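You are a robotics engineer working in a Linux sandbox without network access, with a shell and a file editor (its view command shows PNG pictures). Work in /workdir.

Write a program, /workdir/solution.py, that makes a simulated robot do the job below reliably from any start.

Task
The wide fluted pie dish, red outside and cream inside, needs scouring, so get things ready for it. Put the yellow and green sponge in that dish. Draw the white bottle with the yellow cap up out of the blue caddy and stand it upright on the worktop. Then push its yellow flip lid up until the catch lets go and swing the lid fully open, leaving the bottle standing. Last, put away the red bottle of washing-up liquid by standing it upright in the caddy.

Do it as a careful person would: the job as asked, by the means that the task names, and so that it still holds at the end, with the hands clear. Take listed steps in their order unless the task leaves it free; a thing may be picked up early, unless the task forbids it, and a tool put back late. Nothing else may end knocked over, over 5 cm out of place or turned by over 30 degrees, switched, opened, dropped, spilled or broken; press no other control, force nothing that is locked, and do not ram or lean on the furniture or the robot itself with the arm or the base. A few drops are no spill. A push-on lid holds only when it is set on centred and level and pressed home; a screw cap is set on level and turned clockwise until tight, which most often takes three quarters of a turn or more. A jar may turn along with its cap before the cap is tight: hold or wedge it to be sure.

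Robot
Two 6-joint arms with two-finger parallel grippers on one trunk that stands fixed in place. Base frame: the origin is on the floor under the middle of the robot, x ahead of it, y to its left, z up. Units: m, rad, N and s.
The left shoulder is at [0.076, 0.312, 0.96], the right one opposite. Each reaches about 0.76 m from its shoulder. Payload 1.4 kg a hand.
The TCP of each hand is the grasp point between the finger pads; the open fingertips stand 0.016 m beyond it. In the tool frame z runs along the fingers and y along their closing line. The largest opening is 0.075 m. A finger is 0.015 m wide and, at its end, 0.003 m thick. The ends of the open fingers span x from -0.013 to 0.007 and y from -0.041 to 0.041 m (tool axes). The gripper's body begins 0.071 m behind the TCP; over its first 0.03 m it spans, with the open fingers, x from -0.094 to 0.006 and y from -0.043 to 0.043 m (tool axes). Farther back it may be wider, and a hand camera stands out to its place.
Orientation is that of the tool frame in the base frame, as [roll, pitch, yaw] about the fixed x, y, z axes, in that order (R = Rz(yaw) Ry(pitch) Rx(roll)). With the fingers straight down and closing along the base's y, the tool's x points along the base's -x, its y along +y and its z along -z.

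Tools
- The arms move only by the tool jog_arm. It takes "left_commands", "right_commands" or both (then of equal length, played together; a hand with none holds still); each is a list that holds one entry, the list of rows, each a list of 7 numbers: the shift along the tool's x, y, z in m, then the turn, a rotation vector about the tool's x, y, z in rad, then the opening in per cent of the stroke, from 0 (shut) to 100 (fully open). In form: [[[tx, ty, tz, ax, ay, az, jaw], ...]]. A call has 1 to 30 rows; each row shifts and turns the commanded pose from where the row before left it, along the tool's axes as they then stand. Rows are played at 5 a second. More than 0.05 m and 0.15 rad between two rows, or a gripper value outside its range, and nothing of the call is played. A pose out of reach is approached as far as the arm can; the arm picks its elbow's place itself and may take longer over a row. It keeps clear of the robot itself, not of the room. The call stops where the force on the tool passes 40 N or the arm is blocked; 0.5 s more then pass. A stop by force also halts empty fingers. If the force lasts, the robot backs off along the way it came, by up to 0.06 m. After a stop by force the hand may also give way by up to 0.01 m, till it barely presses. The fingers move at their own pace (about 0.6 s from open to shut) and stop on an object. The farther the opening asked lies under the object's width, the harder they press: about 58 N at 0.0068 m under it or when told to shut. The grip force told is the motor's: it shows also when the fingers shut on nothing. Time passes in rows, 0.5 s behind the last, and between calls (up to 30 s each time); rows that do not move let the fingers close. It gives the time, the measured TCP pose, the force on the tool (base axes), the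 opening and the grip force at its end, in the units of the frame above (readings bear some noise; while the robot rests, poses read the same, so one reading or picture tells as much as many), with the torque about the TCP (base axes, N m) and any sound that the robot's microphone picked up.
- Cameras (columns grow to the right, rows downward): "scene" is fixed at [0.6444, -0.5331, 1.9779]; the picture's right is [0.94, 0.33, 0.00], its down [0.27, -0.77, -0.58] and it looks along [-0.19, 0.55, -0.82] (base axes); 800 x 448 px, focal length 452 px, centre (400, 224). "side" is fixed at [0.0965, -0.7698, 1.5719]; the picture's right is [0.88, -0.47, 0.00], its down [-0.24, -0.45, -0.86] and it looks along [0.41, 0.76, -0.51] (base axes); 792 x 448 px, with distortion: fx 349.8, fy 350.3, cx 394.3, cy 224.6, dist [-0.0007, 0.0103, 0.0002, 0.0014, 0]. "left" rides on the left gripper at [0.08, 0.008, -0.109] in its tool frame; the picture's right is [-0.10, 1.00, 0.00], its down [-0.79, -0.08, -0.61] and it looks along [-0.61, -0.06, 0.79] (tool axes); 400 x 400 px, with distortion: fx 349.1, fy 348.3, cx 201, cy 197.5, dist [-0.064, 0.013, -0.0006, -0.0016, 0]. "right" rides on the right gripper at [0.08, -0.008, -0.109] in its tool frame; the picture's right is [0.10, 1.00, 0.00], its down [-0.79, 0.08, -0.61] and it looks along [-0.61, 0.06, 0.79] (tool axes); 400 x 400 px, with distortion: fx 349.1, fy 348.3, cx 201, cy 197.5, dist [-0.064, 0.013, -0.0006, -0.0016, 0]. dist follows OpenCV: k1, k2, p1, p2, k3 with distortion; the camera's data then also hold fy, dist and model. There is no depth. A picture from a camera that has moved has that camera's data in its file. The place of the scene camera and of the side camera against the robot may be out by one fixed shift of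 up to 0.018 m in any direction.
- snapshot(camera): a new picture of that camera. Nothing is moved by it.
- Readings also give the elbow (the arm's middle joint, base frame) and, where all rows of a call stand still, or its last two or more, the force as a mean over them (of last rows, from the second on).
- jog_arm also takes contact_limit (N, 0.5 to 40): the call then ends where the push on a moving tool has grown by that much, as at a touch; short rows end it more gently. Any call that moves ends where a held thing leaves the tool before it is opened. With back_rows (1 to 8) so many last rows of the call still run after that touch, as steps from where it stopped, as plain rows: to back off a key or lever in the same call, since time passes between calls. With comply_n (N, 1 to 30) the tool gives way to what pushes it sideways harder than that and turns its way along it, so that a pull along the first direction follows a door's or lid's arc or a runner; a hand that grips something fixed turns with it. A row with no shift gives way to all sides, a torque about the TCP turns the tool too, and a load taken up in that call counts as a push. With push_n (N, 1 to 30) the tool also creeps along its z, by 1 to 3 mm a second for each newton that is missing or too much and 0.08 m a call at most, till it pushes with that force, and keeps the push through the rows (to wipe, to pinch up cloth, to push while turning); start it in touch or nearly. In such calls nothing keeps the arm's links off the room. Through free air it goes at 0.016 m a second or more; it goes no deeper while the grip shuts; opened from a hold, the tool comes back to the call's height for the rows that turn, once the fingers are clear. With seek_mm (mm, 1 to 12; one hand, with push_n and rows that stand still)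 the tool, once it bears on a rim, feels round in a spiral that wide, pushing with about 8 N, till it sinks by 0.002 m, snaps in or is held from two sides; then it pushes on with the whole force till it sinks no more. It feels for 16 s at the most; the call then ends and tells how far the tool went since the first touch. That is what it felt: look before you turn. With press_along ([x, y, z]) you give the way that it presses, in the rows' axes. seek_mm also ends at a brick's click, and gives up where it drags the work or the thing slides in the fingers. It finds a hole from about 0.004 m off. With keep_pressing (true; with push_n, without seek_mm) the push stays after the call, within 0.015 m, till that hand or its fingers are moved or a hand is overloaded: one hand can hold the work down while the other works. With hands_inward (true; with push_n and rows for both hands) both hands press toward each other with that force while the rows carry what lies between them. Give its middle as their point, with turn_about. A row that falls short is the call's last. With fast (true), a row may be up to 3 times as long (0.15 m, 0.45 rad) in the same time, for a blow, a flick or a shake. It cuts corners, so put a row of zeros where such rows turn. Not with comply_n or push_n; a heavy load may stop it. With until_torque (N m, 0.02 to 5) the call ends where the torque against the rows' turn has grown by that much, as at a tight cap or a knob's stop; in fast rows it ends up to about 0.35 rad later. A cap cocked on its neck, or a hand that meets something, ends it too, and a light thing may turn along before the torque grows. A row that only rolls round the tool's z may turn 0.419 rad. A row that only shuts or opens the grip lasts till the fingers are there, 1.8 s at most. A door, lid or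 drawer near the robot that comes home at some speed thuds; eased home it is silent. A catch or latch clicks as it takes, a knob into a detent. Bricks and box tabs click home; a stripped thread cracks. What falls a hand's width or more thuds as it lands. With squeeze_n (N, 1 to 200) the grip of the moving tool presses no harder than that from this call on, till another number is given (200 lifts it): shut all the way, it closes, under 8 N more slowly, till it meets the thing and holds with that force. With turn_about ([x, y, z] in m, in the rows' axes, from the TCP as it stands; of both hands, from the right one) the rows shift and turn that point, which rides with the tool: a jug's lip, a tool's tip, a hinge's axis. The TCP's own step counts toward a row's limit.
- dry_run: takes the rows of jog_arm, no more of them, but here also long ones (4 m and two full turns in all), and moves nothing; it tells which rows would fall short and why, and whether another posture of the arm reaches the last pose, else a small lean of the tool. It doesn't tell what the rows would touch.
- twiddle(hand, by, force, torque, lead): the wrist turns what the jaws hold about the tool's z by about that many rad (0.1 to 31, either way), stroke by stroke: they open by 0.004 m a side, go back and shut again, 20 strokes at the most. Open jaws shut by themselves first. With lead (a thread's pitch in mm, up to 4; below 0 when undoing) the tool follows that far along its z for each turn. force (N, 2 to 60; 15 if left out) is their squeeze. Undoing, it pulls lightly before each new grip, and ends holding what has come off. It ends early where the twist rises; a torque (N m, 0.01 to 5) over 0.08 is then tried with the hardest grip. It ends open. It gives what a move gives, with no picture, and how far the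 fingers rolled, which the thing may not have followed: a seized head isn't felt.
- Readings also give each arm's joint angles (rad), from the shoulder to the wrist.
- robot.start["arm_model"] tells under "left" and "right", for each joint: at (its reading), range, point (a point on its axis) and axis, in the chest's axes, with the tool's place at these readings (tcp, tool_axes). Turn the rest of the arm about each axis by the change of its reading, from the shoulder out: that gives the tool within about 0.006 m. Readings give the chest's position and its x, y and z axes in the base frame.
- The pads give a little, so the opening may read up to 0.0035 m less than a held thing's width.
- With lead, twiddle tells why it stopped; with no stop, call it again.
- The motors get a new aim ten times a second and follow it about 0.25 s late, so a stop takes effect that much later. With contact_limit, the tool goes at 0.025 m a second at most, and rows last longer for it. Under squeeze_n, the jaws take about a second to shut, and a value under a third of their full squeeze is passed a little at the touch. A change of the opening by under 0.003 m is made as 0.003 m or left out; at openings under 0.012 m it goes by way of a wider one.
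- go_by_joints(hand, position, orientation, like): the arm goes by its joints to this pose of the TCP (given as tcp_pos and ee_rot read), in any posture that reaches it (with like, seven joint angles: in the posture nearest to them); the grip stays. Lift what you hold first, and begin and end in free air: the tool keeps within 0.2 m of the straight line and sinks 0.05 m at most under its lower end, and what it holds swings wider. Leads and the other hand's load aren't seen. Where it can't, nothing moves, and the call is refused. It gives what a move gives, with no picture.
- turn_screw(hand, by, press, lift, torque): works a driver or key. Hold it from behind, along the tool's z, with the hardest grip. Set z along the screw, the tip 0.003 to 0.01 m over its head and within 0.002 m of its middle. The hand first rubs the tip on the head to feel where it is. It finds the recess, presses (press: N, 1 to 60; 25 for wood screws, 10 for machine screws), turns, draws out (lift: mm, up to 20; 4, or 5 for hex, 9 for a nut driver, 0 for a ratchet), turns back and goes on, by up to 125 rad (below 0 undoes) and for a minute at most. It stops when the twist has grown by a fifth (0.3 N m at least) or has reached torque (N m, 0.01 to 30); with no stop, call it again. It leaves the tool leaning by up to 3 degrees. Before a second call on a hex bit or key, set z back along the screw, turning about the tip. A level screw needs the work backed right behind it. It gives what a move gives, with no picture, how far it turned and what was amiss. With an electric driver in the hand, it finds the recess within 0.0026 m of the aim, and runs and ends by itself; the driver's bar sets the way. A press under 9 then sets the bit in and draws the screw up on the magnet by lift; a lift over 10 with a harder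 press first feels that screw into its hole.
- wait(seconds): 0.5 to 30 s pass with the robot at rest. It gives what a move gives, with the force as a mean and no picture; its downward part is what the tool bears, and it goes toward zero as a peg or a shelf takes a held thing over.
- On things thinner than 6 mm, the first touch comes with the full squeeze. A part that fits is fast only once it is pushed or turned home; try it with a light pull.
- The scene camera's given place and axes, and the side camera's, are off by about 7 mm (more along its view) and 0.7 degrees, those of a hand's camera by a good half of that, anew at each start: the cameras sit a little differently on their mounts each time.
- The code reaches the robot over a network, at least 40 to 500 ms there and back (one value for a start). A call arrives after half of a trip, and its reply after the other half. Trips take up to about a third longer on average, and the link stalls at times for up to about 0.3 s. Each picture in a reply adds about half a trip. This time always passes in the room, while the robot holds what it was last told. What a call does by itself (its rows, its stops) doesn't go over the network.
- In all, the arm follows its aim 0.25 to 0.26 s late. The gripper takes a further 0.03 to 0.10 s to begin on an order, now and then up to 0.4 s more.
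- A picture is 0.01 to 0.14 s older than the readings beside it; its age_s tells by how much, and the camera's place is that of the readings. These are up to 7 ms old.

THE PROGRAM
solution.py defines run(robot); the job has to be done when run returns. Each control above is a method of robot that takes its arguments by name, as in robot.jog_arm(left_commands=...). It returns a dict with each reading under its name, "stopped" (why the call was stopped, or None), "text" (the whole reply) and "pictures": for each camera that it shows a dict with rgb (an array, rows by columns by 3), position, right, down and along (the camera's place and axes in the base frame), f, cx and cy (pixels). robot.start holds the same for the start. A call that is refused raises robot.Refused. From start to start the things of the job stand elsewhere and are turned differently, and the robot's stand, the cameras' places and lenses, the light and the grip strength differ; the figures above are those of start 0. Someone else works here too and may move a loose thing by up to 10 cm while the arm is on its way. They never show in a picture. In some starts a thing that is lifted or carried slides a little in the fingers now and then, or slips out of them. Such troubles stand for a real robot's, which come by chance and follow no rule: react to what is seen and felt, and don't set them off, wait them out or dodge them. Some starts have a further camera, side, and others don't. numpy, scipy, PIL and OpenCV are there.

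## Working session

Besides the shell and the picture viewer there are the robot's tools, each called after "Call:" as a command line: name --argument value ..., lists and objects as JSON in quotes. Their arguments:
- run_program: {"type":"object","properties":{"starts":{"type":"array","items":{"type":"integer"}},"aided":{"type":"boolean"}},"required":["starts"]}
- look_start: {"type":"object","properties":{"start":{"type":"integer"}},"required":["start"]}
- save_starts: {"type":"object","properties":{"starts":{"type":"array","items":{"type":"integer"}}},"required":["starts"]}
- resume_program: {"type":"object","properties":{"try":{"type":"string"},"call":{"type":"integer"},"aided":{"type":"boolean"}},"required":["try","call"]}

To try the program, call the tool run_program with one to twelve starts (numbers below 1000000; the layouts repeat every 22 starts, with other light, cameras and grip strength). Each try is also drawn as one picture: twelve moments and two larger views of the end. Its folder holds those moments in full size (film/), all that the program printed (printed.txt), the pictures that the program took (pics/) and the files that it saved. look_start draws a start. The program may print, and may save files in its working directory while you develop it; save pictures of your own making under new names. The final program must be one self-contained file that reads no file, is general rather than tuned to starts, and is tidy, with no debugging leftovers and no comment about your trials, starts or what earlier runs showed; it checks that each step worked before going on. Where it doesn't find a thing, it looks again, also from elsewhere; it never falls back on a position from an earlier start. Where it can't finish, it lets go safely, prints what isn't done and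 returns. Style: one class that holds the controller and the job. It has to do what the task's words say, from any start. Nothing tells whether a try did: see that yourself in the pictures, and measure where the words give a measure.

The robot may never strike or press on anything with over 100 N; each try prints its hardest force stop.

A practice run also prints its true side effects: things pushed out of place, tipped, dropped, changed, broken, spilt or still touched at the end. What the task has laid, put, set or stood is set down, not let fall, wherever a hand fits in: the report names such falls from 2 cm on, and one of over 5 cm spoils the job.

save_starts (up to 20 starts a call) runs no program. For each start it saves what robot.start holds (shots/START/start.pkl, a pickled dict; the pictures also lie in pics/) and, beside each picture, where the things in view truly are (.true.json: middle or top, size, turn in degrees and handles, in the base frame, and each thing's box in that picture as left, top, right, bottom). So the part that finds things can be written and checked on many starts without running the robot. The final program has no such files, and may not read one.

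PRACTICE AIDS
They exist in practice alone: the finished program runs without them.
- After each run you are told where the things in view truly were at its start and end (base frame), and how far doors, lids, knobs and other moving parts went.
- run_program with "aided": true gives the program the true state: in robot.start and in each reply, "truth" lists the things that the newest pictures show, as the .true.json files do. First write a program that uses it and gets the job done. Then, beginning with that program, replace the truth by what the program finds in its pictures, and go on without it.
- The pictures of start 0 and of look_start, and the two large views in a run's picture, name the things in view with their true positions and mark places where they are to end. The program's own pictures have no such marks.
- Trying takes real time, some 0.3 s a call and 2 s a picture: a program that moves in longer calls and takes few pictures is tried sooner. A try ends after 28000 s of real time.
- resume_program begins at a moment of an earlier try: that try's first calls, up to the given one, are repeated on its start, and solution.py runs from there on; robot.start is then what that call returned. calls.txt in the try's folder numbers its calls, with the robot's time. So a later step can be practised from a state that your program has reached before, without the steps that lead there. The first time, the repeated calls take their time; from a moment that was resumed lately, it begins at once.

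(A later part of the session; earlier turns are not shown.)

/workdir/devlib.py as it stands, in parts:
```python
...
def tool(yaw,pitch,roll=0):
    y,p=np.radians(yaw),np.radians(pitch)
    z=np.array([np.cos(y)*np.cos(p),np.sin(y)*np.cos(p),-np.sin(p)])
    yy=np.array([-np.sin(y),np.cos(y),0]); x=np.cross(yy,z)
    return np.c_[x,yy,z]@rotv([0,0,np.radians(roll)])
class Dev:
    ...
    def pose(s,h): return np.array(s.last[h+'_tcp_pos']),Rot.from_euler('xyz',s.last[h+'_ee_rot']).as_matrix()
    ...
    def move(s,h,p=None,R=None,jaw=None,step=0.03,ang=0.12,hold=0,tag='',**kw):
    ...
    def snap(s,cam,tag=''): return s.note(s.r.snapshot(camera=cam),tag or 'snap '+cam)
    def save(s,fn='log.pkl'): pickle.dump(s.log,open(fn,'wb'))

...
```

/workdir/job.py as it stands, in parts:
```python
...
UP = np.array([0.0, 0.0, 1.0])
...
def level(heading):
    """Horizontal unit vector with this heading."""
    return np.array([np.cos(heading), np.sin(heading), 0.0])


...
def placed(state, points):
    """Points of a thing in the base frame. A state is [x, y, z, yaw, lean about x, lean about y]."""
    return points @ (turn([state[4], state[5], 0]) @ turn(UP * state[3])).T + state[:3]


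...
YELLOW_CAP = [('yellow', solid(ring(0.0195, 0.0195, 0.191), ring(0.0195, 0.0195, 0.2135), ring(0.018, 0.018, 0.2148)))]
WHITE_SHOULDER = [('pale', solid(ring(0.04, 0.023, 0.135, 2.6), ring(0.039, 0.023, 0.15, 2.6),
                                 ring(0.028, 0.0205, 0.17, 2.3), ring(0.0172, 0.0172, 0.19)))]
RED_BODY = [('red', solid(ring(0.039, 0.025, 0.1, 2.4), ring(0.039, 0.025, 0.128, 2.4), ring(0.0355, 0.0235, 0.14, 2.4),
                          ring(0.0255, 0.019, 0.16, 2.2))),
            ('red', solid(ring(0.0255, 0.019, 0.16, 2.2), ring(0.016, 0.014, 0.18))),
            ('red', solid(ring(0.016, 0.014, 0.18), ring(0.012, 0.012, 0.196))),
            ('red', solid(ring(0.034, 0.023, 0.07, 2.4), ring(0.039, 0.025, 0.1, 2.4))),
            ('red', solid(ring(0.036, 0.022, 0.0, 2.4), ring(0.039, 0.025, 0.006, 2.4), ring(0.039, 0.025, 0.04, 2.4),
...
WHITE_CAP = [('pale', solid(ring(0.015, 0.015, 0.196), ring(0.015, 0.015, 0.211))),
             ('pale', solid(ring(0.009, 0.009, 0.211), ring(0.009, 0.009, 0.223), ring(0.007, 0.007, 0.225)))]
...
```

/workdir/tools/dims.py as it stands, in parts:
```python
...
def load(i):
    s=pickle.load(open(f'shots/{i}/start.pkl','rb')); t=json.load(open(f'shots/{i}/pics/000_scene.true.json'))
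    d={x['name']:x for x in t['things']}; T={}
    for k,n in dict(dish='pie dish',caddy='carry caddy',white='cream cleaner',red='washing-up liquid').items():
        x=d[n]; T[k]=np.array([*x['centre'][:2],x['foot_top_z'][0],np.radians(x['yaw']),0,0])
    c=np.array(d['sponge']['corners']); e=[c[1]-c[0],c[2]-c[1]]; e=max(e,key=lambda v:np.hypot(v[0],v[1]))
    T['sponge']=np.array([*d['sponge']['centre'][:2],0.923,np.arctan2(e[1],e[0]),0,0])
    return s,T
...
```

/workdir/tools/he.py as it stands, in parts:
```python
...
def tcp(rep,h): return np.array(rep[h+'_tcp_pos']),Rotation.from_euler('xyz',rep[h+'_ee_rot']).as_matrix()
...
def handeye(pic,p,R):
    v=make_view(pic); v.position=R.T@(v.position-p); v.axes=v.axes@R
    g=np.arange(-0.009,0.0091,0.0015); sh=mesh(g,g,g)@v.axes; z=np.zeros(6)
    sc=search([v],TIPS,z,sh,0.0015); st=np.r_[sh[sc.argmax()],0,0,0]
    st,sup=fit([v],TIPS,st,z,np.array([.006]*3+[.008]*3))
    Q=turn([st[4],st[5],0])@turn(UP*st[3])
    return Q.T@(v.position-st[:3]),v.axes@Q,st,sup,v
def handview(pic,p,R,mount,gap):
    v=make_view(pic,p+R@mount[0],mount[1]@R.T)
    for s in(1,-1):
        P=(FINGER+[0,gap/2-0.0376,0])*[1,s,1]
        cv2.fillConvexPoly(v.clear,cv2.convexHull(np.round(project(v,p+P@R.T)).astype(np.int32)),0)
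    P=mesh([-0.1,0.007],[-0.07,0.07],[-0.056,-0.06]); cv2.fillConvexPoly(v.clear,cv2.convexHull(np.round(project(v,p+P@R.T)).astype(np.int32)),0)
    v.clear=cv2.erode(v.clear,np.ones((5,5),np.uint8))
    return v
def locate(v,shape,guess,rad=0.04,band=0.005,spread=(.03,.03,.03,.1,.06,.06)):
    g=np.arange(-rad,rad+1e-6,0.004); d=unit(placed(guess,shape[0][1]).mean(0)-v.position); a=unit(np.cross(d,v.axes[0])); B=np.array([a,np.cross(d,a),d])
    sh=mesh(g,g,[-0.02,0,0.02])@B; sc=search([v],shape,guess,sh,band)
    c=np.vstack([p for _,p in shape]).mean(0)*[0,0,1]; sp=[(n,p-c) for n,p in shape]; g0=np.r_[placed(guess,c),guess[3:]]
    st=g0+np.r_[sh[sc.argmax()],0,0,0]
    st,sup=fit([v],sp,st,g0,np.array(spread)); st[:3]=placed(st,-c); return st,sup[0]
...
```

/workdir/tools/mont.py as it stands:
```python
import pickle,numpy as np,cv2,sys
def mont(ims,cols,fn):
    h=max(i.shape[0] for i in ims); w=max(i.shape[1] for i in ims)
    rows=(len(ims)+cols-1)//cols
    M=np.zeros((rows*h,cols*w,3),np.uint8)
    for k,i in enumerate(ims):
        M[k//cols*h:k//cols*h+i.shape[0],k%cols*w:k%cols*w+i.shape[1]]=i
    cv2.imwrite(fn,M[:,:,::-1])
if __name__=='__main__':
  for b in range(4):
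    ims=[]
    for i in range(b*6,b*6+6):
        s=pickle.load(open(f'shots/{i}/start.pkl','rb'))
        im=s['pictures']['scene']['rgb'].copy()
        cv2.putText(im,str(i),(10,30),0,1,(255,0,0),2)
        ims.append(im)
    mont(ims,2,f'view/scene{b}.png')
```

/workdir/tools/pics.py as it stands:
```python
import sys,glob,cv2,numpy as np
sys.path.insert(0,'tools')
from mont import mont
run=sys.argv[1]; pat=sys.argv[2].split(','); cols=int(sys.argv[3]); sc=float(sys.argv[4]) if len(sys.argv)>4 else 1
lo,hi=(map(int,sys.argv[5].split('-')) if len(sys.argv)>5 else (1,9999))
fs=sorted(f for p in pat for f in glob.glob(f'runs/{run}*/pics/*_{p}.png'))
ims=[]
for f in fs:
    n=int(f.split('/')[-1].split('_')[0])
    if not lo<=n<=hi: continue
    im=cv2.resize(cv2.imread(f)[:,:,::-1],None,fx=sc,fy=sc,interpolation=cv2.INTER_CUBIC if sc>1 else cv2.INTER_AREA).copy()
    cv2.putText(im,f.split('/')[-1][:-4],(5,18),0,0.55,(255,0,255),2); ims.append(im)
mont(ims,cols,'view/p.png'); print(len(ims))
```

View /workdir/view/p.png

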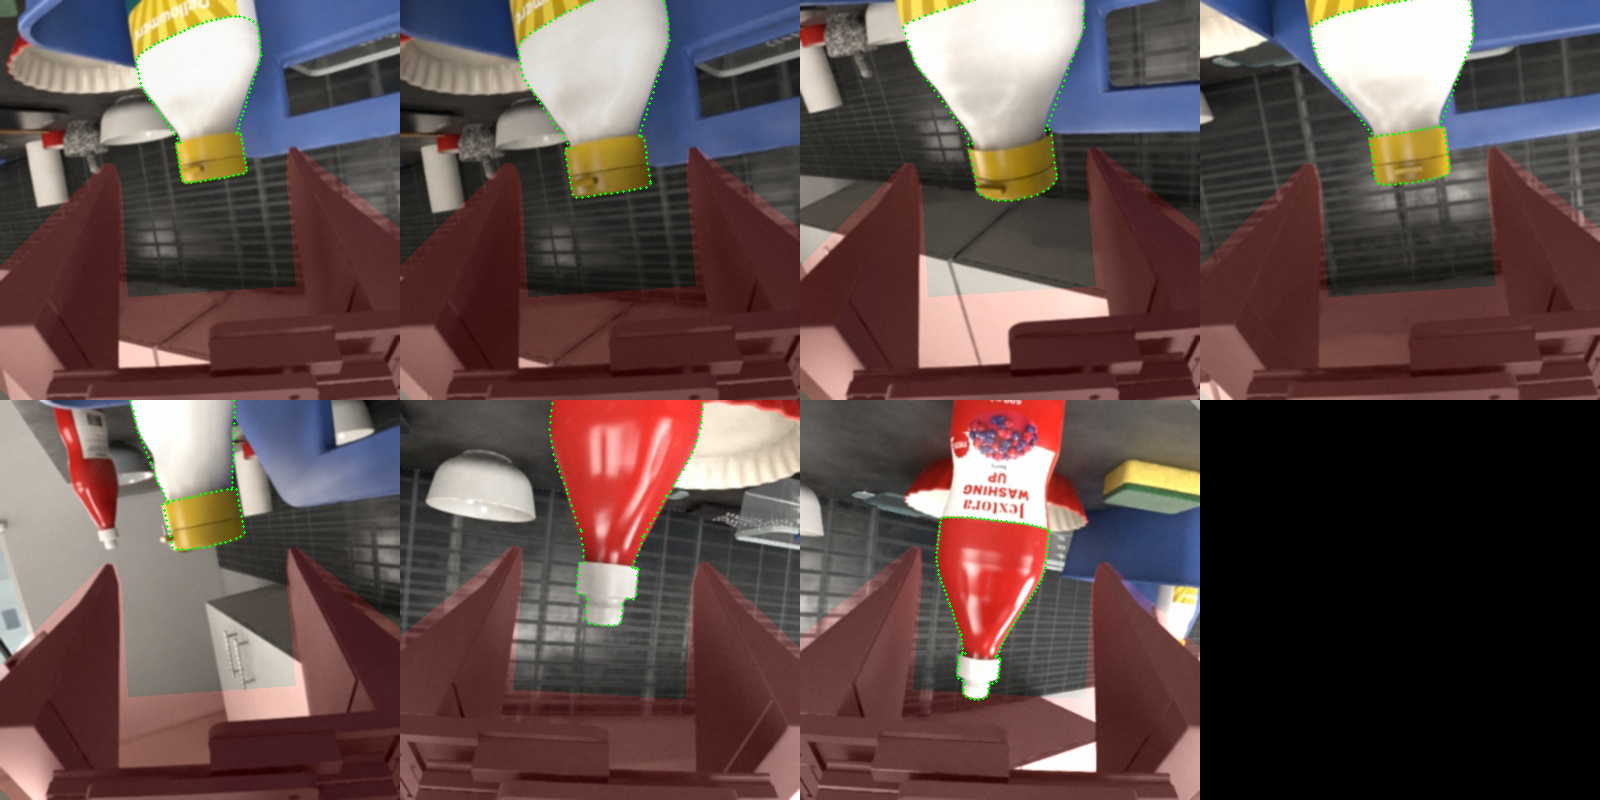

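```bash
cd /workdir; cat > exp.py <<'E'
import sys,os
sys.path[:0]=['/workdir','/workdir/tools']
from devlib import *
import job
from job import *
from he import handeye,handview,locate,tcp
WH=YELLOW_CAP+WHITE_SHOULDER; RD=RED_BODY[:3]+WHITE_CAP
class Exp(Dev):
    def calib(s,n):
        st=pickle.load(open(f'/workdir/shots/{n}/start.pkl','rb'))
        s.M={h:handeye(st['pictures'][h],*tcp(st,h))[:2] for h in('left','right')}
    def true(s,n):
        x=s.truth[n]; return np.array([*x['centre'][:2],x['foot_top_z'][0],np.radians(x['yaw']),0,0])
    def tell(s,cam='side',names=('cream cleaner','cream cleaner flip lid')):
        s.snap(cam)
        for n in names: print('    T',n,{k:v for k,v in s.truth[n].items() if k in('centre','yaw','tilt','now','foot_top_z','handles')})
    def see(s,h,shape,guess):
        p=s.snap(h)['pictures'][h]; v=handview(p,*s.pose(h),s.M[h],s.last[h+'_finger_gap'])
        st,sup=locate(v,shape,guess); print('   see',h,placed(st,UP*0.2),np.round(np.degrees(st[3:]),1),round(sup,2)); return st
    def exact(s,h,p,R=None,tol=0.0015,**kw):
        s.move(h,p,R,hold=1,**kw)
        for k in range(3):
            e=p-s.pose(h)[0]
            if np.abs(e).max()<tol: break
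            s.move(h,s.cmd[h][0]+0.8*e,hold=1,tag='trim')
    def sync(s,h): s.cmd[h]=s.pose(h)
E
cat > solution.py <<'E'
import sys; sys.path.insert(0,'/workdir')
from exp import *
def run(robot):
    d=Exp(robot); d.calib(5)
    try:
        d.move('right',[0.26,-0.38,1.0],tool(0,80),tag='up')
        d.move('right',[0.30,-0.33,1.2],tool(0,30),tag='up')
        d.move('left',[0.27,0.30,1.0],tool(0,80),tag='up')
        d.move('left',[0.33,0.30,1.18],tool(-20,30),tag='up')
        w=d.true('cream cleaner'); R=tool(-50,12); z=R[:,2]; f=level(np.radians(-50))
        def G(w): return placed(w,UP*0.203)-R@[-0.005,0,0.002]
        d.move('left',G(w)-0.08*f,R,tag='pre',hold=1); w=d.see('left',WH,w)
        d.move('left',G(w)-0.03*f,R,tag='pre',hold=1); w=d.see('left',WH,w)
        d.exact('left',G(w),tag='in'); w=d.see('left',WH,w); d.tell()
        d.move('left',jaw=0,hold=5,tag='close'); w=d.see('left',WH,w); d.tell()
        p=d.cmd['left'][0]
        d.move('left',p+[0,0,0.03],step=0.015,tag='lift',hold=2); d.tell(); d.snap('left')
        d.move('left',p+[-0.01,0,0.155],tool(-42,5),step=0.02,tag='lift',hold=2); d.tell(); d.snap('left')
        d.move('left',[0.50,-0.07,p[2]+0.15],tool(-35,3),step=0.02,tag='carry',hold=2); d.tell(); d.snap('left')
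        d.move('left',[0.51,-0.07,p[2]+0.03],tool(-25,12),step=0.02,tag='down',hold=2); d.tell(); d.snap('left')
        for k in range(8):
            d.move('left',d.cmd['left'][0]-[0,0,0.005],tag='down'); 
        d.tell()
        d.move('left',jaw=100,hold=4,tag='open'); d.tell(); d.snap('left')
    finally:
        d.save()
E
```

```text
(no output)
```

Call:
run_program --starts '[5]' --aided true

```text
start 5: the program ran to its end; ended at 46 s after 39 calls; force stops 0; side effects: caddy was pushed out of place; cream cleaner is still touched; picture: runs/006_start5/film.png
truly, at the start (base frame, m): sponge middle [0.414, -0.078, 0.939]; pie dish middle [0.684, -0.297, 0.945], turned 107.0 degrees; cream cleaner middle [0.541, 0.134, 1.03], turned -90.0 degrees; main worktop top [0.74, -0.16, 0.923], turned -90.0 degrees; cream cleaner flip lid middle [0.541, 0.134, 1.137], turned to -0.0 degrees (shut 0.0, open 150.0); washing-up liquid middle [0.429, -0.289, 1.035], turned 172.0 degrees; carry caddy middle [0.6, 0.224, 1.028], turned -90.0 degrees; grey-blue bowl middle [0.55, -0.566, 0.965], turned -90.0 degrees; cutlery drawer middle [0.575, 0.399, 0.718], slid to 0.0 (shut 0.0, open 0.42)
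truly, at the end (base frame, m): sponge middle [0.414, -0.078, 0.939]; pie dish middle [0.684, -0.297, 0.945], turned 107.0 degrees; cream cleaner middle [0.506, -0.026, 1.031], turned -89.0 degrees; main worktop top [0.74, -0.16, 0.923], turned -90.0 degrees; cream cleaner flip lid middle [0.5, -0.029, 1.138], turned to -0.0 degrees (shut 0.0, open 150.0); washing-up liquid middle [0.429, -0.289, 1.035], turned 172.0 degrees; carry caddy middle [0.567, 0.107, 1.028], turned -79.0 degrees; front lid clip middle [0.875, -0.09, 0.929], turned to 0.0 degrees (shut 0.0, open 90.0); grey-blue bowl middle [0.55, -0.566, 0.965], turned -90.0 degrees; clear clip box middle [0.86, 0.184, 0.969], turned -90.0 degrees
truly, parts that move: cream cleaner flip lid turns from 0 (shut) to 150 (open) degrees: -0 at the start, -0 to -0 on the way, -0 at the end; cutlery drawer slides from 0 (shut) to 420 (open) mm: 0 at the start, 0 to 0 on the way, 0 at the end; front lid clip turns from 0 (shut) to 90 (open) degrees: 0 at the start, 0 to 0 on the way, 0 at the end
er {'centre': [0.509, -0.048, 1.107], 'yaw': -80.0, 'tilt': 10, 'foot_top_z': [0.998, 1.216]}
    T cream cleaner flip lid {'centre': [0.517, -0.066, 1.213], 'handles': [[0.496, -0.069, 1.21]], 'now': -0.0}
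[25] down t=33.1 left p=[ 0.5149 -0.0577  1.1484] err_mm=[  4.9  12.3 -21.9] deg=[4.8 2.  1.3] F=[2.0, 0.6, -1.4] M=[0.28, -0.01, -0.02] gap=0.0398 g=49.7 stop=None
    T cream cleaner {'centre': [0.514, -0.037, 1.034], 'yaw': -70.0, 'tilt': 13, 'foot_top_z': [0.924, 1.144]}
    T cream cleaner flip lid {'centre': [0.528, -0.056, 1.139], 'handles': [[0.507, -0.063, 1.137]], 'now': -0.0}
[28] down t=35.0 left p=[ 0.5152 -0.0577  1.1485] err_mm=[  5.2  12.3 -16.8] deg=[4.5 1.6 1.6] F=[6.0, -3.8, 3.6] M=[0.32, 0.12, -0.05] gap=0.0398 g=49.7 stop=None
[29] down t=36.0 left p=[ 0.5138 -0.0566  1.1484] err_mm=[  3.8  13.4 -11.9] deg=[4.  1.2 1.6] F=[4.6, -2.7, 3.8] M=[0.39, 0.2, 0.0] gap=0.0398 g=49.6 stop=None
[30] down t=37.0 left p=[ 0.5147 -0.0567  1.1481] err_mm=[ 4.7 13.3 -7.2] deg=[3.5 0.6 1.7] F=[4.6, -2.7, 4.2] M=[0.34, 0.17, -0.08] gap=0.0396 g=49.3 stop=None
[31] down t=38.0 left p=[ 0.5148 -0.0562  1.1481] err_mm=[ 4.8 13.8 -2.2] deg=[3.  0.  1.9] F=[3.3, -1.8, 4.3] M=[0.3, 0.15, -0.02] gap=0.0396 g=49.3 stop=None
[32] down t=39.1 left p=[ 0.5153 -0.0561  1.1477] err_mm=[ 5.3 13.9  2.4] deg=[ 2.7 -0.5  2.3] F=[5.8, -3.5, 6.4] M=[0.54, 0.31, -0.07] gap=0.0396 g=48.9 stop=None
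[33] down t=40.1 left p=[ 0.5156 -0.0559  1.1474] err_mm=[ 5.6 14.1  7.1] deg=[ 2.4 -1.1  2.3] F=[3.6, -0.4, 4.8] M=[0.36, 0.15, -0.03] gap=0.0394 g=48.3 stop=None
[34] down t=41.1 left p=[ 0.5168 -0.0551  1.1472] err_mm=[ 6.8 14.9 11.9] deg=[ 2.  -2.   2.3] F=[3.1, -1.2, 5.7] M=[0.39, 0.12, -0.05] gap=0.0396 g=49.0 stop=None
[35] down t=42.1 left p=[ 0.5172 -0.0551  1.1466] err_mm=[ 7.2 14.9 16.3] deg=[ 1.5 -2.6  2.7] F=[3.7, 0.3, 6.4] M=[0.49, 0.28, -0.04] gap=0.0394 g=48.0 stop=None
    T cream cleaner {'centre': [0.517, -0.037, 1.034], 'yaw': -71.0, 'tilt': 11, 'foot_top_z': [0.924, 1.144]}
    T cream cleaner flip lid {'centre': [0.531, -0.053, 1.139], 'handles': [[0.51, -0.06, 1.138]], 'now': -0.0}
[37] open t=44.6 left p=[ 0.5121 -0.0621  1.1393] err_mm=[2.1 7.9 9. ] deg=[ 0.1 -1.2  1.2] F=[0.4, 0.3, 2.4] M=[0.13, 0.03, 0.02] gap=0.075 g=0.1 stop=None
    T cream cleaner {'centre': [0.506, -0.026, 1.031], 'yaw': -89.0, 'tilt': 4, 'foot_top_z': [0.926, 1.136]}
    T cream cleaner flip lid {'centre': [0.5, -0.029, 1.138], 'handles': [[0.478, -0.029, 1.134]], 'now': -0.0}
```

```bash
cd /workdir; cut -c1-175 runs/006*/printed.txt | head -30;  python3 tools/pics.py 006 left 5 0.8
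```

```text
[1] up t=1.9 right p=[ 0.2589 -0.3782  0.9966] err_mm=[-1.1  1.8 -3.4] deg=[-0.   0.8 -0.1] F=[-0.9, 0.6, -2.6] M=[-0.06, -0.09, -0.04] gap=0.075 g=0.1 stop=None
[2] up t=4.3 right p=[ 0.2989 -0.3297  1.1966] err_mm=[-1.1  0.3 -3.4] deg=[-0.1  1.1 -0. ] F=[-1.5, -1.6, -5.1] M=[-0.03, -0.02, 0.04] gap=0.075 g=0.0 stop=None
[3] up t=5.9 left p=[0.269  0.3007 0.9987] err_mm=[-1.   0.7 -1.3] deg=[ 0.1  0.9 -0.3] F=[-0.4, 0.7, -1.8] M=[0.0, -0.06, -0.02] gap=0.075 g=0.1 stop=None
[4] up t=8.3 left p=[0.3287 0.3003 1.1744] err_mm=[-1.3  0.3 -5.6] deg=[-0.2  1.5  0.3] F=[0.3, -2.4, -3.0] M=[0.04, 0.08, 0.08] gap=0.075 g=0.0 stop=None
[5] pre t=10.7 left p=[0.4847 0.1998 1.1236] err_mm=[-3.   2.2 -1.9] deg=[0.3 0.4 0.6] F=[-4.5, 0.1, -1.8] M=[0.04, 0.06, 0.04] gap=0.075 g=0.1 stop=None
   see left [0.53   0.1325 1.1428] [-90.    1.1  -3.9] 0.77
[7] pre t=12.6 left p=[0.5061 0.1585 1.1423] err_mm=[-2.5  0.8  1. ] deg=[ 0.1 -0.6 -0.1] F=[-4.4, 1.0, -1.7] M=[0.01, -0.06, -0.04] gap=0.075 g=0.0 stop=None
   see left [0.5312 0.1339 1.1412] [-89.3   0.6  -4.1] 0.75
[9] in t=14.4 left p=[0.5258 0.1382 1.139 ] err_mm=[-3.3  2.  -0.7] deg=[ 0.2  0.  -0. ] F=[-3.8, 0.9, -2.0] M=[0.0, -0.04, -0.05] gap=0.075 g=0.0 stop=None
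[10] trim t=15.6 left p=[0.5283 0.1361 1.141 ] err_mm=[-3.4  1.6  0.7] deg=[ 0.1 -0.3  0. ] F=[-5.0, 1.6, -2.6] M=[0.01, -0.02, -0.04] gap=0.075 g=0.0 stop=None
   see left [0.5326 0.1333 1.1405] [-86.4   0.4  -4.7] 0.72
    T cream cleaner {'centre': [0.541, 0.134, 1.03], 'yaw': -90.0, 'tilt': 0, 'foot_top_z': [0.927, 1.132]}
    T cream cleaner flip lid {'centre': [0.541, 0.134, 1.137], 'handles': [[0.519, 0.134, 1.134]], 'now': -0.0}
[13] close t=19.0 left p=[0.5308 0.1371 1.1425] err_mm=[-0.9  2.6  2.2] deg=[ 0.5 -0.9  0.2] F=[-1.7, 0.5, 0.3] M=[0.11, 0.0, -0.06] gap=0.0405 g=54.0 stop=None
   see left [0.5396 0.1234 1.1489] [-86.5   0.9  -5.2] 0.42
    T cream cleaner {'centre': [0.542, 0.135, 1.03], 'yaw': -92.0, 'tilt': 1, 'foot_top_z': [0.927, 1.133]}
    T cream cleaner flip lid {'centre': [0.542, 0.135, 1.138], 'handles': [[0.521, 0.136, 1.134]], 'now': -0.0}
[16] lift t=21.8 left p=[0.53   0.1379 1.1444] err_mm=[ -1.7   3.4 -25.9] deg=[1.3 3.9 0.5] F=[-3.8, 0.2, -7.5] M=[-0.02, -0.3, -0.08] gap=0.0404 g=54.1 stop=None
    T cream cleaner {'centre': [0.532, 0.137, 1.031], 'yaw': -92.0, 'tilt': 5, 'foot_top_z': [0.926, 1.135]}
    T cream cleaner flip lid {'centre': [0.541, 0.137, 1.138], 'handles': [[0.52, 0.137, 1.136]], 'now': -0.0}
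[19] lift t=25.3 left p=[0.5239 0.1394 1.2413] err_mm=[  2.2   4.9 -54. ] deg=[2.3 9.7 1. ] F=[-4.8, 0.3, -11.3] M=[0.05, -0.21, -0.04] gap=0.0404 g=53.7 stop=None
    T cream cleaner {'centre': [0.526, 0.134, 1.126], 'yaw': -83.0, 'tilt': 7, 'foot_top_z': [1.02, 1.232]}
    T cream cleaner flip lid {'centre': [0.537, 0.14, 1.233], 'handles': [[0.515, 0.137, 1.232]], 'now': -0.0}
[22] carry t=29.6 left p=[ 0.505  -0.0648  1.2245] err_mm=[  5.    5.2 -65.8] deg=[8.9 8.4 1. ] F=[-5.7, 6.0, -13.1] M=[-0.07, -0.25, -0.04] gap=0.04 g=50.8 stop=None
    T cream cleaner {'centre': [0.509, -0.048, 1.107], 'yaw': -80.0, 'tilt': 10, 'foot_top_z': [0.998, 1.216]}
    T cream cleaner flip lid {'centre': [0.517, -0.066, 1.213], 'handles': [[0.496, -0.069, 1.21]], 'now': -0.0}
[25] down t=33.1 left p=[ 0.5149 -0.0577  1.1484] err_mm=[  4.9  12.3 -21.9] deg=[4.8 2.  1.3] F=[2.0, 0.6, -1.4] M=[0.28, -0.01, -0.02] gap=0.0398 g=49.7 stop=None
    T cream cleaner {'centre': [0.514, -0.037, 1.034], 'yaw': -70.0, 'tilt': 13, 'foot_top_z': [0.924, 1.144]}
    T cream cleaner flip lid {'centre': [0.528, -0.056, 1.139], 'handles': [[0.507, -0.063, 1.137]], 'now': -0.0}
[28] down t=35.0 left p=[ 0.5152 -0.0577  1.1485] err_mm=[  5.2  12.3 -16.8] deg=[4.5 1.6 1.6] F=[6.0, -3.8, 3.6] M=[0.32, 0.12, -0.05] gap=0.0398 g=49.7 stop=None
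9
```

View /workdir/view/p.png

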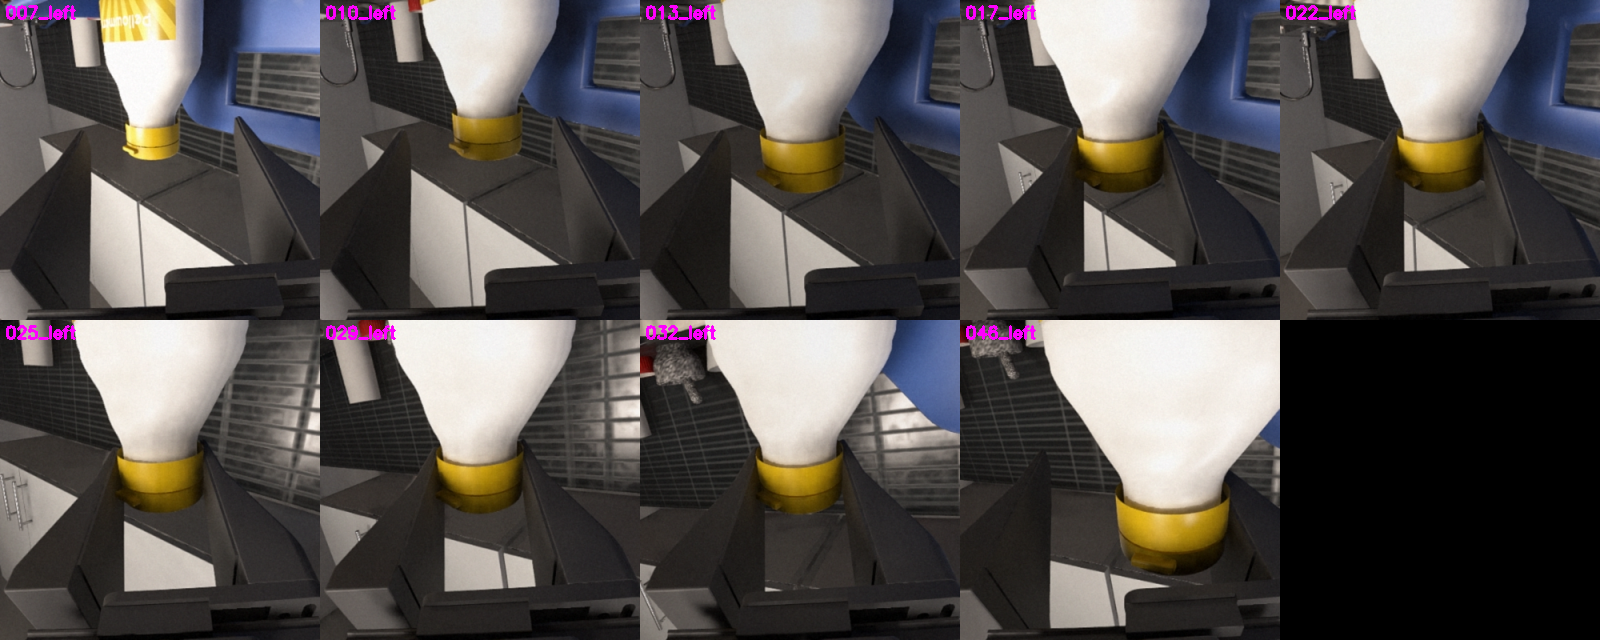

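```bash
cd /workdir; ls -la . src tools runs; cat devlib.py; cat exp.py; cat solution.py
```

```text
.:
total 68
drwxr-xr-x 10 agent agent  4096 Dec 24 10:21 .
drwxr-xr-x 22 root  root   4096 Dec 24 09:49 ..
drwxr-xr-x  2 agent agent  4096 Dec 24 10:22 __pycache__
-rw-r--r--  1 agent agent  3739 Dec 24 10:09 devlib.py
-rw-r--r--  1 agent agent  1271 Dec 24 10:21 exp.py
-rw-r--r--  1 agent agent 11755 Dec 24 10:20 job.py
drwxr-xr-x  2 agent agent  4096 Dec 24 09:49 pics
drwxr-xr-x  6 agent agent  4096 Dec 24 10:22 runs
drwxr-xr-x 42 agent agent  4096 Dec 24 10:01 shots
-rw-r--r--  1 agent agent  1477 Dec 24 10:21 solution.py
drwxr-xr-x  2 agent agent  4096 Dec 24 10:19 src
drwxr-xr-x  3 agent agent  4096 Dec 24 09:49 start0
drwxr-xr-x  3 agent agent  4096 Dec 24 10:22 tools
drwxr-xr-x  2 agent agent  4096 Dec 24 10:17 view

runs:
total 24
drwxr-xr-x  6 agent agent 4096 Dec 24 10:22 .
drwxr-xr-x 10 agent agent 4096 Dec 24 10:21 ..
drwxr-xr-x  4 agent agent 4096 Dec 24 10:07 003_start0
drwxr-xr-x  4 agent agent 4096 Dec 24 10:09 004_start0
drwxr-xr-x  4 agent agent 4096 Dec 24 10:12 005_start0
drwxr-xr-x  4 agent agent 4096 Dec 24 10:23 006_start5

src:
total 24
drwxr-xr-x  2 agent agent 4096 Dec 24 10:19 .
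drwxr-xr-x 10 agent agent 4096 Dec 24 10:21 ..
-rw-r--r--  1 agent agent 1983 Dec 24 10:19 a_geom.py
-rw-r--r--  1 agent agent 1884 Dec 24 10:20 b_shapes.py
-rw-r--r--  1 agent agent 7888 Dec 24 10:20 c_vision.py

tools:
total 80
drwxr-xr-x  3 agent agent 4096 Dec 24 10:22 .
drwxr-xr-x 10 agent agent 4096 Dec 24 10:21 ..
drwxr-xr-x  2 agent agent 4096 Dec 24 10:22 __pycache__
-rw-r--r--  1 agent agent  195 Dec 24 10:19 build.py
-rw-r--r--  1 agent agent  665 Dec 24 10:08 cam.py
-rw-r--r--  1 agent agent 1696 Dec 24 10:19 dims.py
-rw-r--r--  1 agent agent 2539 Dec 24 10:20 he.py
-rw-r--r--  1 agent agent 1719 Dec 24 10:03 kin.py
-rw-r--r--  1 agent agent 1002 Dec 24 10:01 m2.py
-rw-r--r--  1 agent agent  437 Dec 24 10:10 mock.py
-rw-r--r--  1 agent agent  644 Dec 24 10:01 mont.py
-rw-r--r--  1 agent agent  695 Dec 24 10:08 pics.py
-rw-r--r--  1 agent agent 1190 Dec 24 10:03 reach.py
-rw-r--r--  1 agent agent  944 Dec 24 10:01 summ.py
-rw-r--r--  1 agent agent 1237 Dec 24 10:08 t1.py
-rw-r--r--  1 agent agent 1623 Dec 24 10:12 t2.py
-rw-r--r--  1 agent agent 1650 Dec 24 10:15 t3.py
-rw-r--r--  1 agent agent  702 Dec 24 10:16 t4.py
-rw-r--r--  1 agent agent 1577 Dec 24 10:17 t5.py
-rw-r--r--  1 agent agent 1139 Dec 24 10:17 t6.py
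import numpy as np,pickle,time
from scipy.spatial.transform import Rotation as Rot
np.set_printoptions(precision=4,suppress=True,linewidth=200)
def rotv(v): return Rot.from_rotvec(v).as_matrix()
def logR(R): return Rot.from_matrix(R).as_rotvec()
def tool(yaw,pitch,roll=0):
    y,p=np.radians(yaw),np.radians(pitch)
    z=np.array([np.cos(y)*np.cos(p),np.sin(y)*np.cos(p),-np.sin(p)])
    yy=np.array([-np.sin(y),np.cos(y),0]); x=np.cross(yy,z)
    return np.c_[x,yy,z]@rotv([0,0,np.radians(roll)])
class Dev:
    def __init__(s,robot):
        s.r=robot; s.last=robot.start; s.log=[]; s.cmd={}; s.jaw={}
        s.truth={}; s.note(robot.start,'start')
        for h in ('left','right'):
            s.cmd[h]=s.pose(h); s.jaw[h]=min(100,s.last[h+'_finger_gap']/0.075*100)
    def note(s,rep,tag):
        if 'left_tcp_pos' in rep or 'right_tcp_pos' in rep: s.last={**s.last,**rep}
        s.log.append((tag,rep,dict(s.cmd)))
        t=rep.get('truth')
        if t:
            for x in (t['things'] if isinstance(t,dict) else t): s.truth[x['name']]=x
        return rep
    def pose(s,h): return np.array(s.last[h+'_tcp_pos']),Rot.from_euler('xyz',s.last[h+'_ee_rot']).as_matrix()
    def show(s,h,tag=''):
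        p,R=s.pose(h);c=s.cmd[h]
        print(f"[{len(s.log)-1}] {tag} t={s.last['time']} {h} p={p} err_mm={np.round((p-c[0])*1e3,1)} deg={np.round(np.degrees(logR(R@c[1].T)),1)} F={s.last[h+'_ft_force']} M={s.last[h+'_moment']} gap={s.last[h+'_finger_gap']} g={s.last[h+'_grasp_force']} stop={s.last.get('stopped')}")
    def move(s,h,p=None,R=None,jaw=None,step=0.03,ang=0.12,hold=0,tag='',**kw):
        p0,R0=s.cmd[h]; p=p0 if p is None else np.array(p,float); R=R0 if R is None else R
        if jaw is not None: s.jaw[h]=jaw
        m=pathok(h,(p0,R0),(p,R))
        if m<0: raise RuntimeError(f'unreachable {tag} {h} {p} {m}')
        w=logR(R0.T@R); n=max(1,int(np.ceil(max(np.linalg.norm(p-p0)/step,np.linalg.norm(w)/ang))))
        rows=[];Rk=R0
        for k in range(n):
            rows.append([*(Rk.T@(p-p0)/n),*(w/n),s.jaw[h]]); Rk=Rk@rotv(w/n)
        rows+=[[0]*6+[s.jaw[h]]]*hold
        s.cmd[h]=(p,R)
        for i in range(0,len(rows),30):
            rep=s.note(s.r.jog_arm(**{h+'_commands':[[[float(v) for v in r] for r in rows[i:i+30]]]},**kw),tag)
            for k in rep:
                if 'reach' in k or 'sound' in k or 'hear' in k or 'short' in k: print('   !!',k,rep[k])
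            if rep['stopped']: break
        s.show(h,tag); return rep
    def snap(s,cam,tag=''): return s.note(s.r.snapshot(camera=cam),tag or 'snap '+cam)
    def save(s,fn='log.pkl'): pickle.dump(s.log,open(fn,'wb'))

BASE={'left':np.array([0.06,0.3,0.96]),'right':np.array([0.06,-0.3,0.96])}
LF=np.hypot(0.245,0.06); AF=np.arctan2(0.06,0.245)
def ik(h,p,R):
    "returns q (heading,q2,q3,q4,q5,q6), margin (rad), elbow, j4, W"
    z,x=R[:,2],R[:,0]; W=p-0.166*z-0.044*x; v=W-BASE[h]
    a=np.arctan2(v[1],v[0]); er=np.array([np.cos(a),np.sin(a),0]); n=np.array([-np.sin(a),np.cos(a),0])
    q5=np.arcsin(np.clip(z@n,-1,1)); p4=np.arctan2(-z[2],z@er)
    d=np.cos(p4)*er-np.sin(p4)*np.array([0,0,1.]); x0=np.cross(n,d); y0=np.cross(z,x0)
    q6=np.arctan2(x@y0,x@x0)
    J=W-0.074*d; r=(J-BASE[h])@er-0.02; zz=J[2]-0.96; D=np.hypot(r,zz)
    c=(D*D+0.264**2-LF**2)/(2*D*0.264); c2=(0.264**2+LF**2-D*D)/(2*0.264*LF)
    if abs(c)>1 or abs(c2)>1: return None,-1
    q2=np.arctan2(r,zz)-np.arccos(c); q3=np.pi-np.arccos(c2)+AF; q4=p4-q2-q3+np.pi/2
    q=np.array([a,q2,q3,q4,q5,q6])
    m=min(q2+1.536,2.06-q2,q3-AF,3.05-q3,1.536-abs(q4),1.536-abs(q5),2.06-abs(q6))
    return q,m
def pathok(h,a,b):
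    w=logR(a[1].T@b[1])
    return min(ik(h,a[0]+t*(np.array(b[0])-a[0]),a[1]@rotv(w*t))[1] for t in np.linspace(0,1,21)[1:])
import sys,os
sys.path[:0]=['/workdir','/workdir/tools']
from devlib import *
import job
from job import *
from he import handeye,handview,locate,tcp
WH=YELLOW_CAP+WHITE_SHOULDER; RD=RED_BODY[:3]+WHITE_CAP
class Exp(Dev):
    def calib(s,n):
        st=pickle.load(open(f'/workdir/shots/{n}/start.pkl','rb'))
        s.M={h:handeye(st['pictures'][h],*tcp(st,h))[:2] for h in('left','right')}
    def true(s,n):
        x=s.truth[n]; return np.array([*x['centre'][:2],x['foot_top_z'][0],np.radians(x['yaw']),0,0])
    def tell(s,cam='side',names=('cream cleaner','cream cleaner flip lid')):
        s.snap(cam)
        for n in names: print('    T',n,{k:v for k,v in s.truth[n].items() if k in('centre','yaw','tilt','now','foot_top_z','handles')})
    def see(s,h,shape,guess):
        p=s.snap(h)['pictures'][h]; v=handview(p,*s.pose(h),s.M[h],s.last[h+'_finger_gap'])
        st,sup=locate(v,shape,guess); print('   see',h,placed(st,UP*0.2),np.round(np.degrees(st[3:]),1),round(sup,2)); return st
    def exact(s,h,p,R=None,tol=0.0015,**kw):
        s.move(h,p,R,hold=1,**kw)
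        for k in range(3):
            e=p-s.pose(h)[0]
            if np.abs(e).max()<tol: break
            s.move(h,s.cmd[h][0]+0.8*e,hold=1,tag='trim')
    def sync(s,h): s.cmd[h]=s.pose(h)
import sys; sys.path.insert(0,'/workdir')
from exp import *
def run(robot):
    d=Exp(robot); d.calib(5)
    try:
        d.move('right',[0.26,-0.38,1.0],tool(0,80),tag='up')
        d.move('right',[0.30,-0.33,1.2],tool(0,30),tag='up')
        d.move('left',[0.27,0.30,1.0],tool(0,80),tag='up')
        d.move('left',[0.33,0.30,1.18],tool(-20,30),tag='up')
        w=d.true('cream cleaner'); R=tool(-50,12); z=R[:,2]; f=level(np.radians(-50))
        def G(w): return placed(w,UP*0.203)-R@[-0.005,0,0.002]
        d.move('left',G(w)-0.08*f,R,tag='pre',hold=1); w=d.see('left',WH,w)
        d.move('left',G(w)-0.03*f,R,tag='pre',hold=1); w=d.see('left',WH,w)
        d.exact('left',G(w),tag='in'); w=d.see('left',WH,w); d.tell()
        d.move('left',jaw=0,hold=5,tag='close'); w=d.see('left',WH,w); d.tell()
        p=d.cmd['left'][0]
        d.move('left',p+[0,0,0.03],step=0.015,tag='lift',hold=2); d.tell(); d.snap('left')
        d.move('left',p+[-0.01,0,0.155],tool(-42,5),step=0.02,tag='lift',hold=2); d.tell(); d.snap('left')
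        d.move('left',[0.50,-0.07,p[2]+0.15],tool(-35,3),step=0.02,tag='carry',hold=2); d.tell(); d.snap('left')
        d.move('left',[0.51,-0.07,p[2]+0.03],tool(-25,12),step=0.02,tag='down',hold=2); d.tell(); d.snap('left')
        for k in range(8):
            d.move('left',d.cmd['left'][0]-[0,0,0.005],tag='down'); 
        d.tell()
        d.move('left',jaw=100,hold=4,tag='open'); d.tell(); d.snap('left')
    finally:
        d.save()
```

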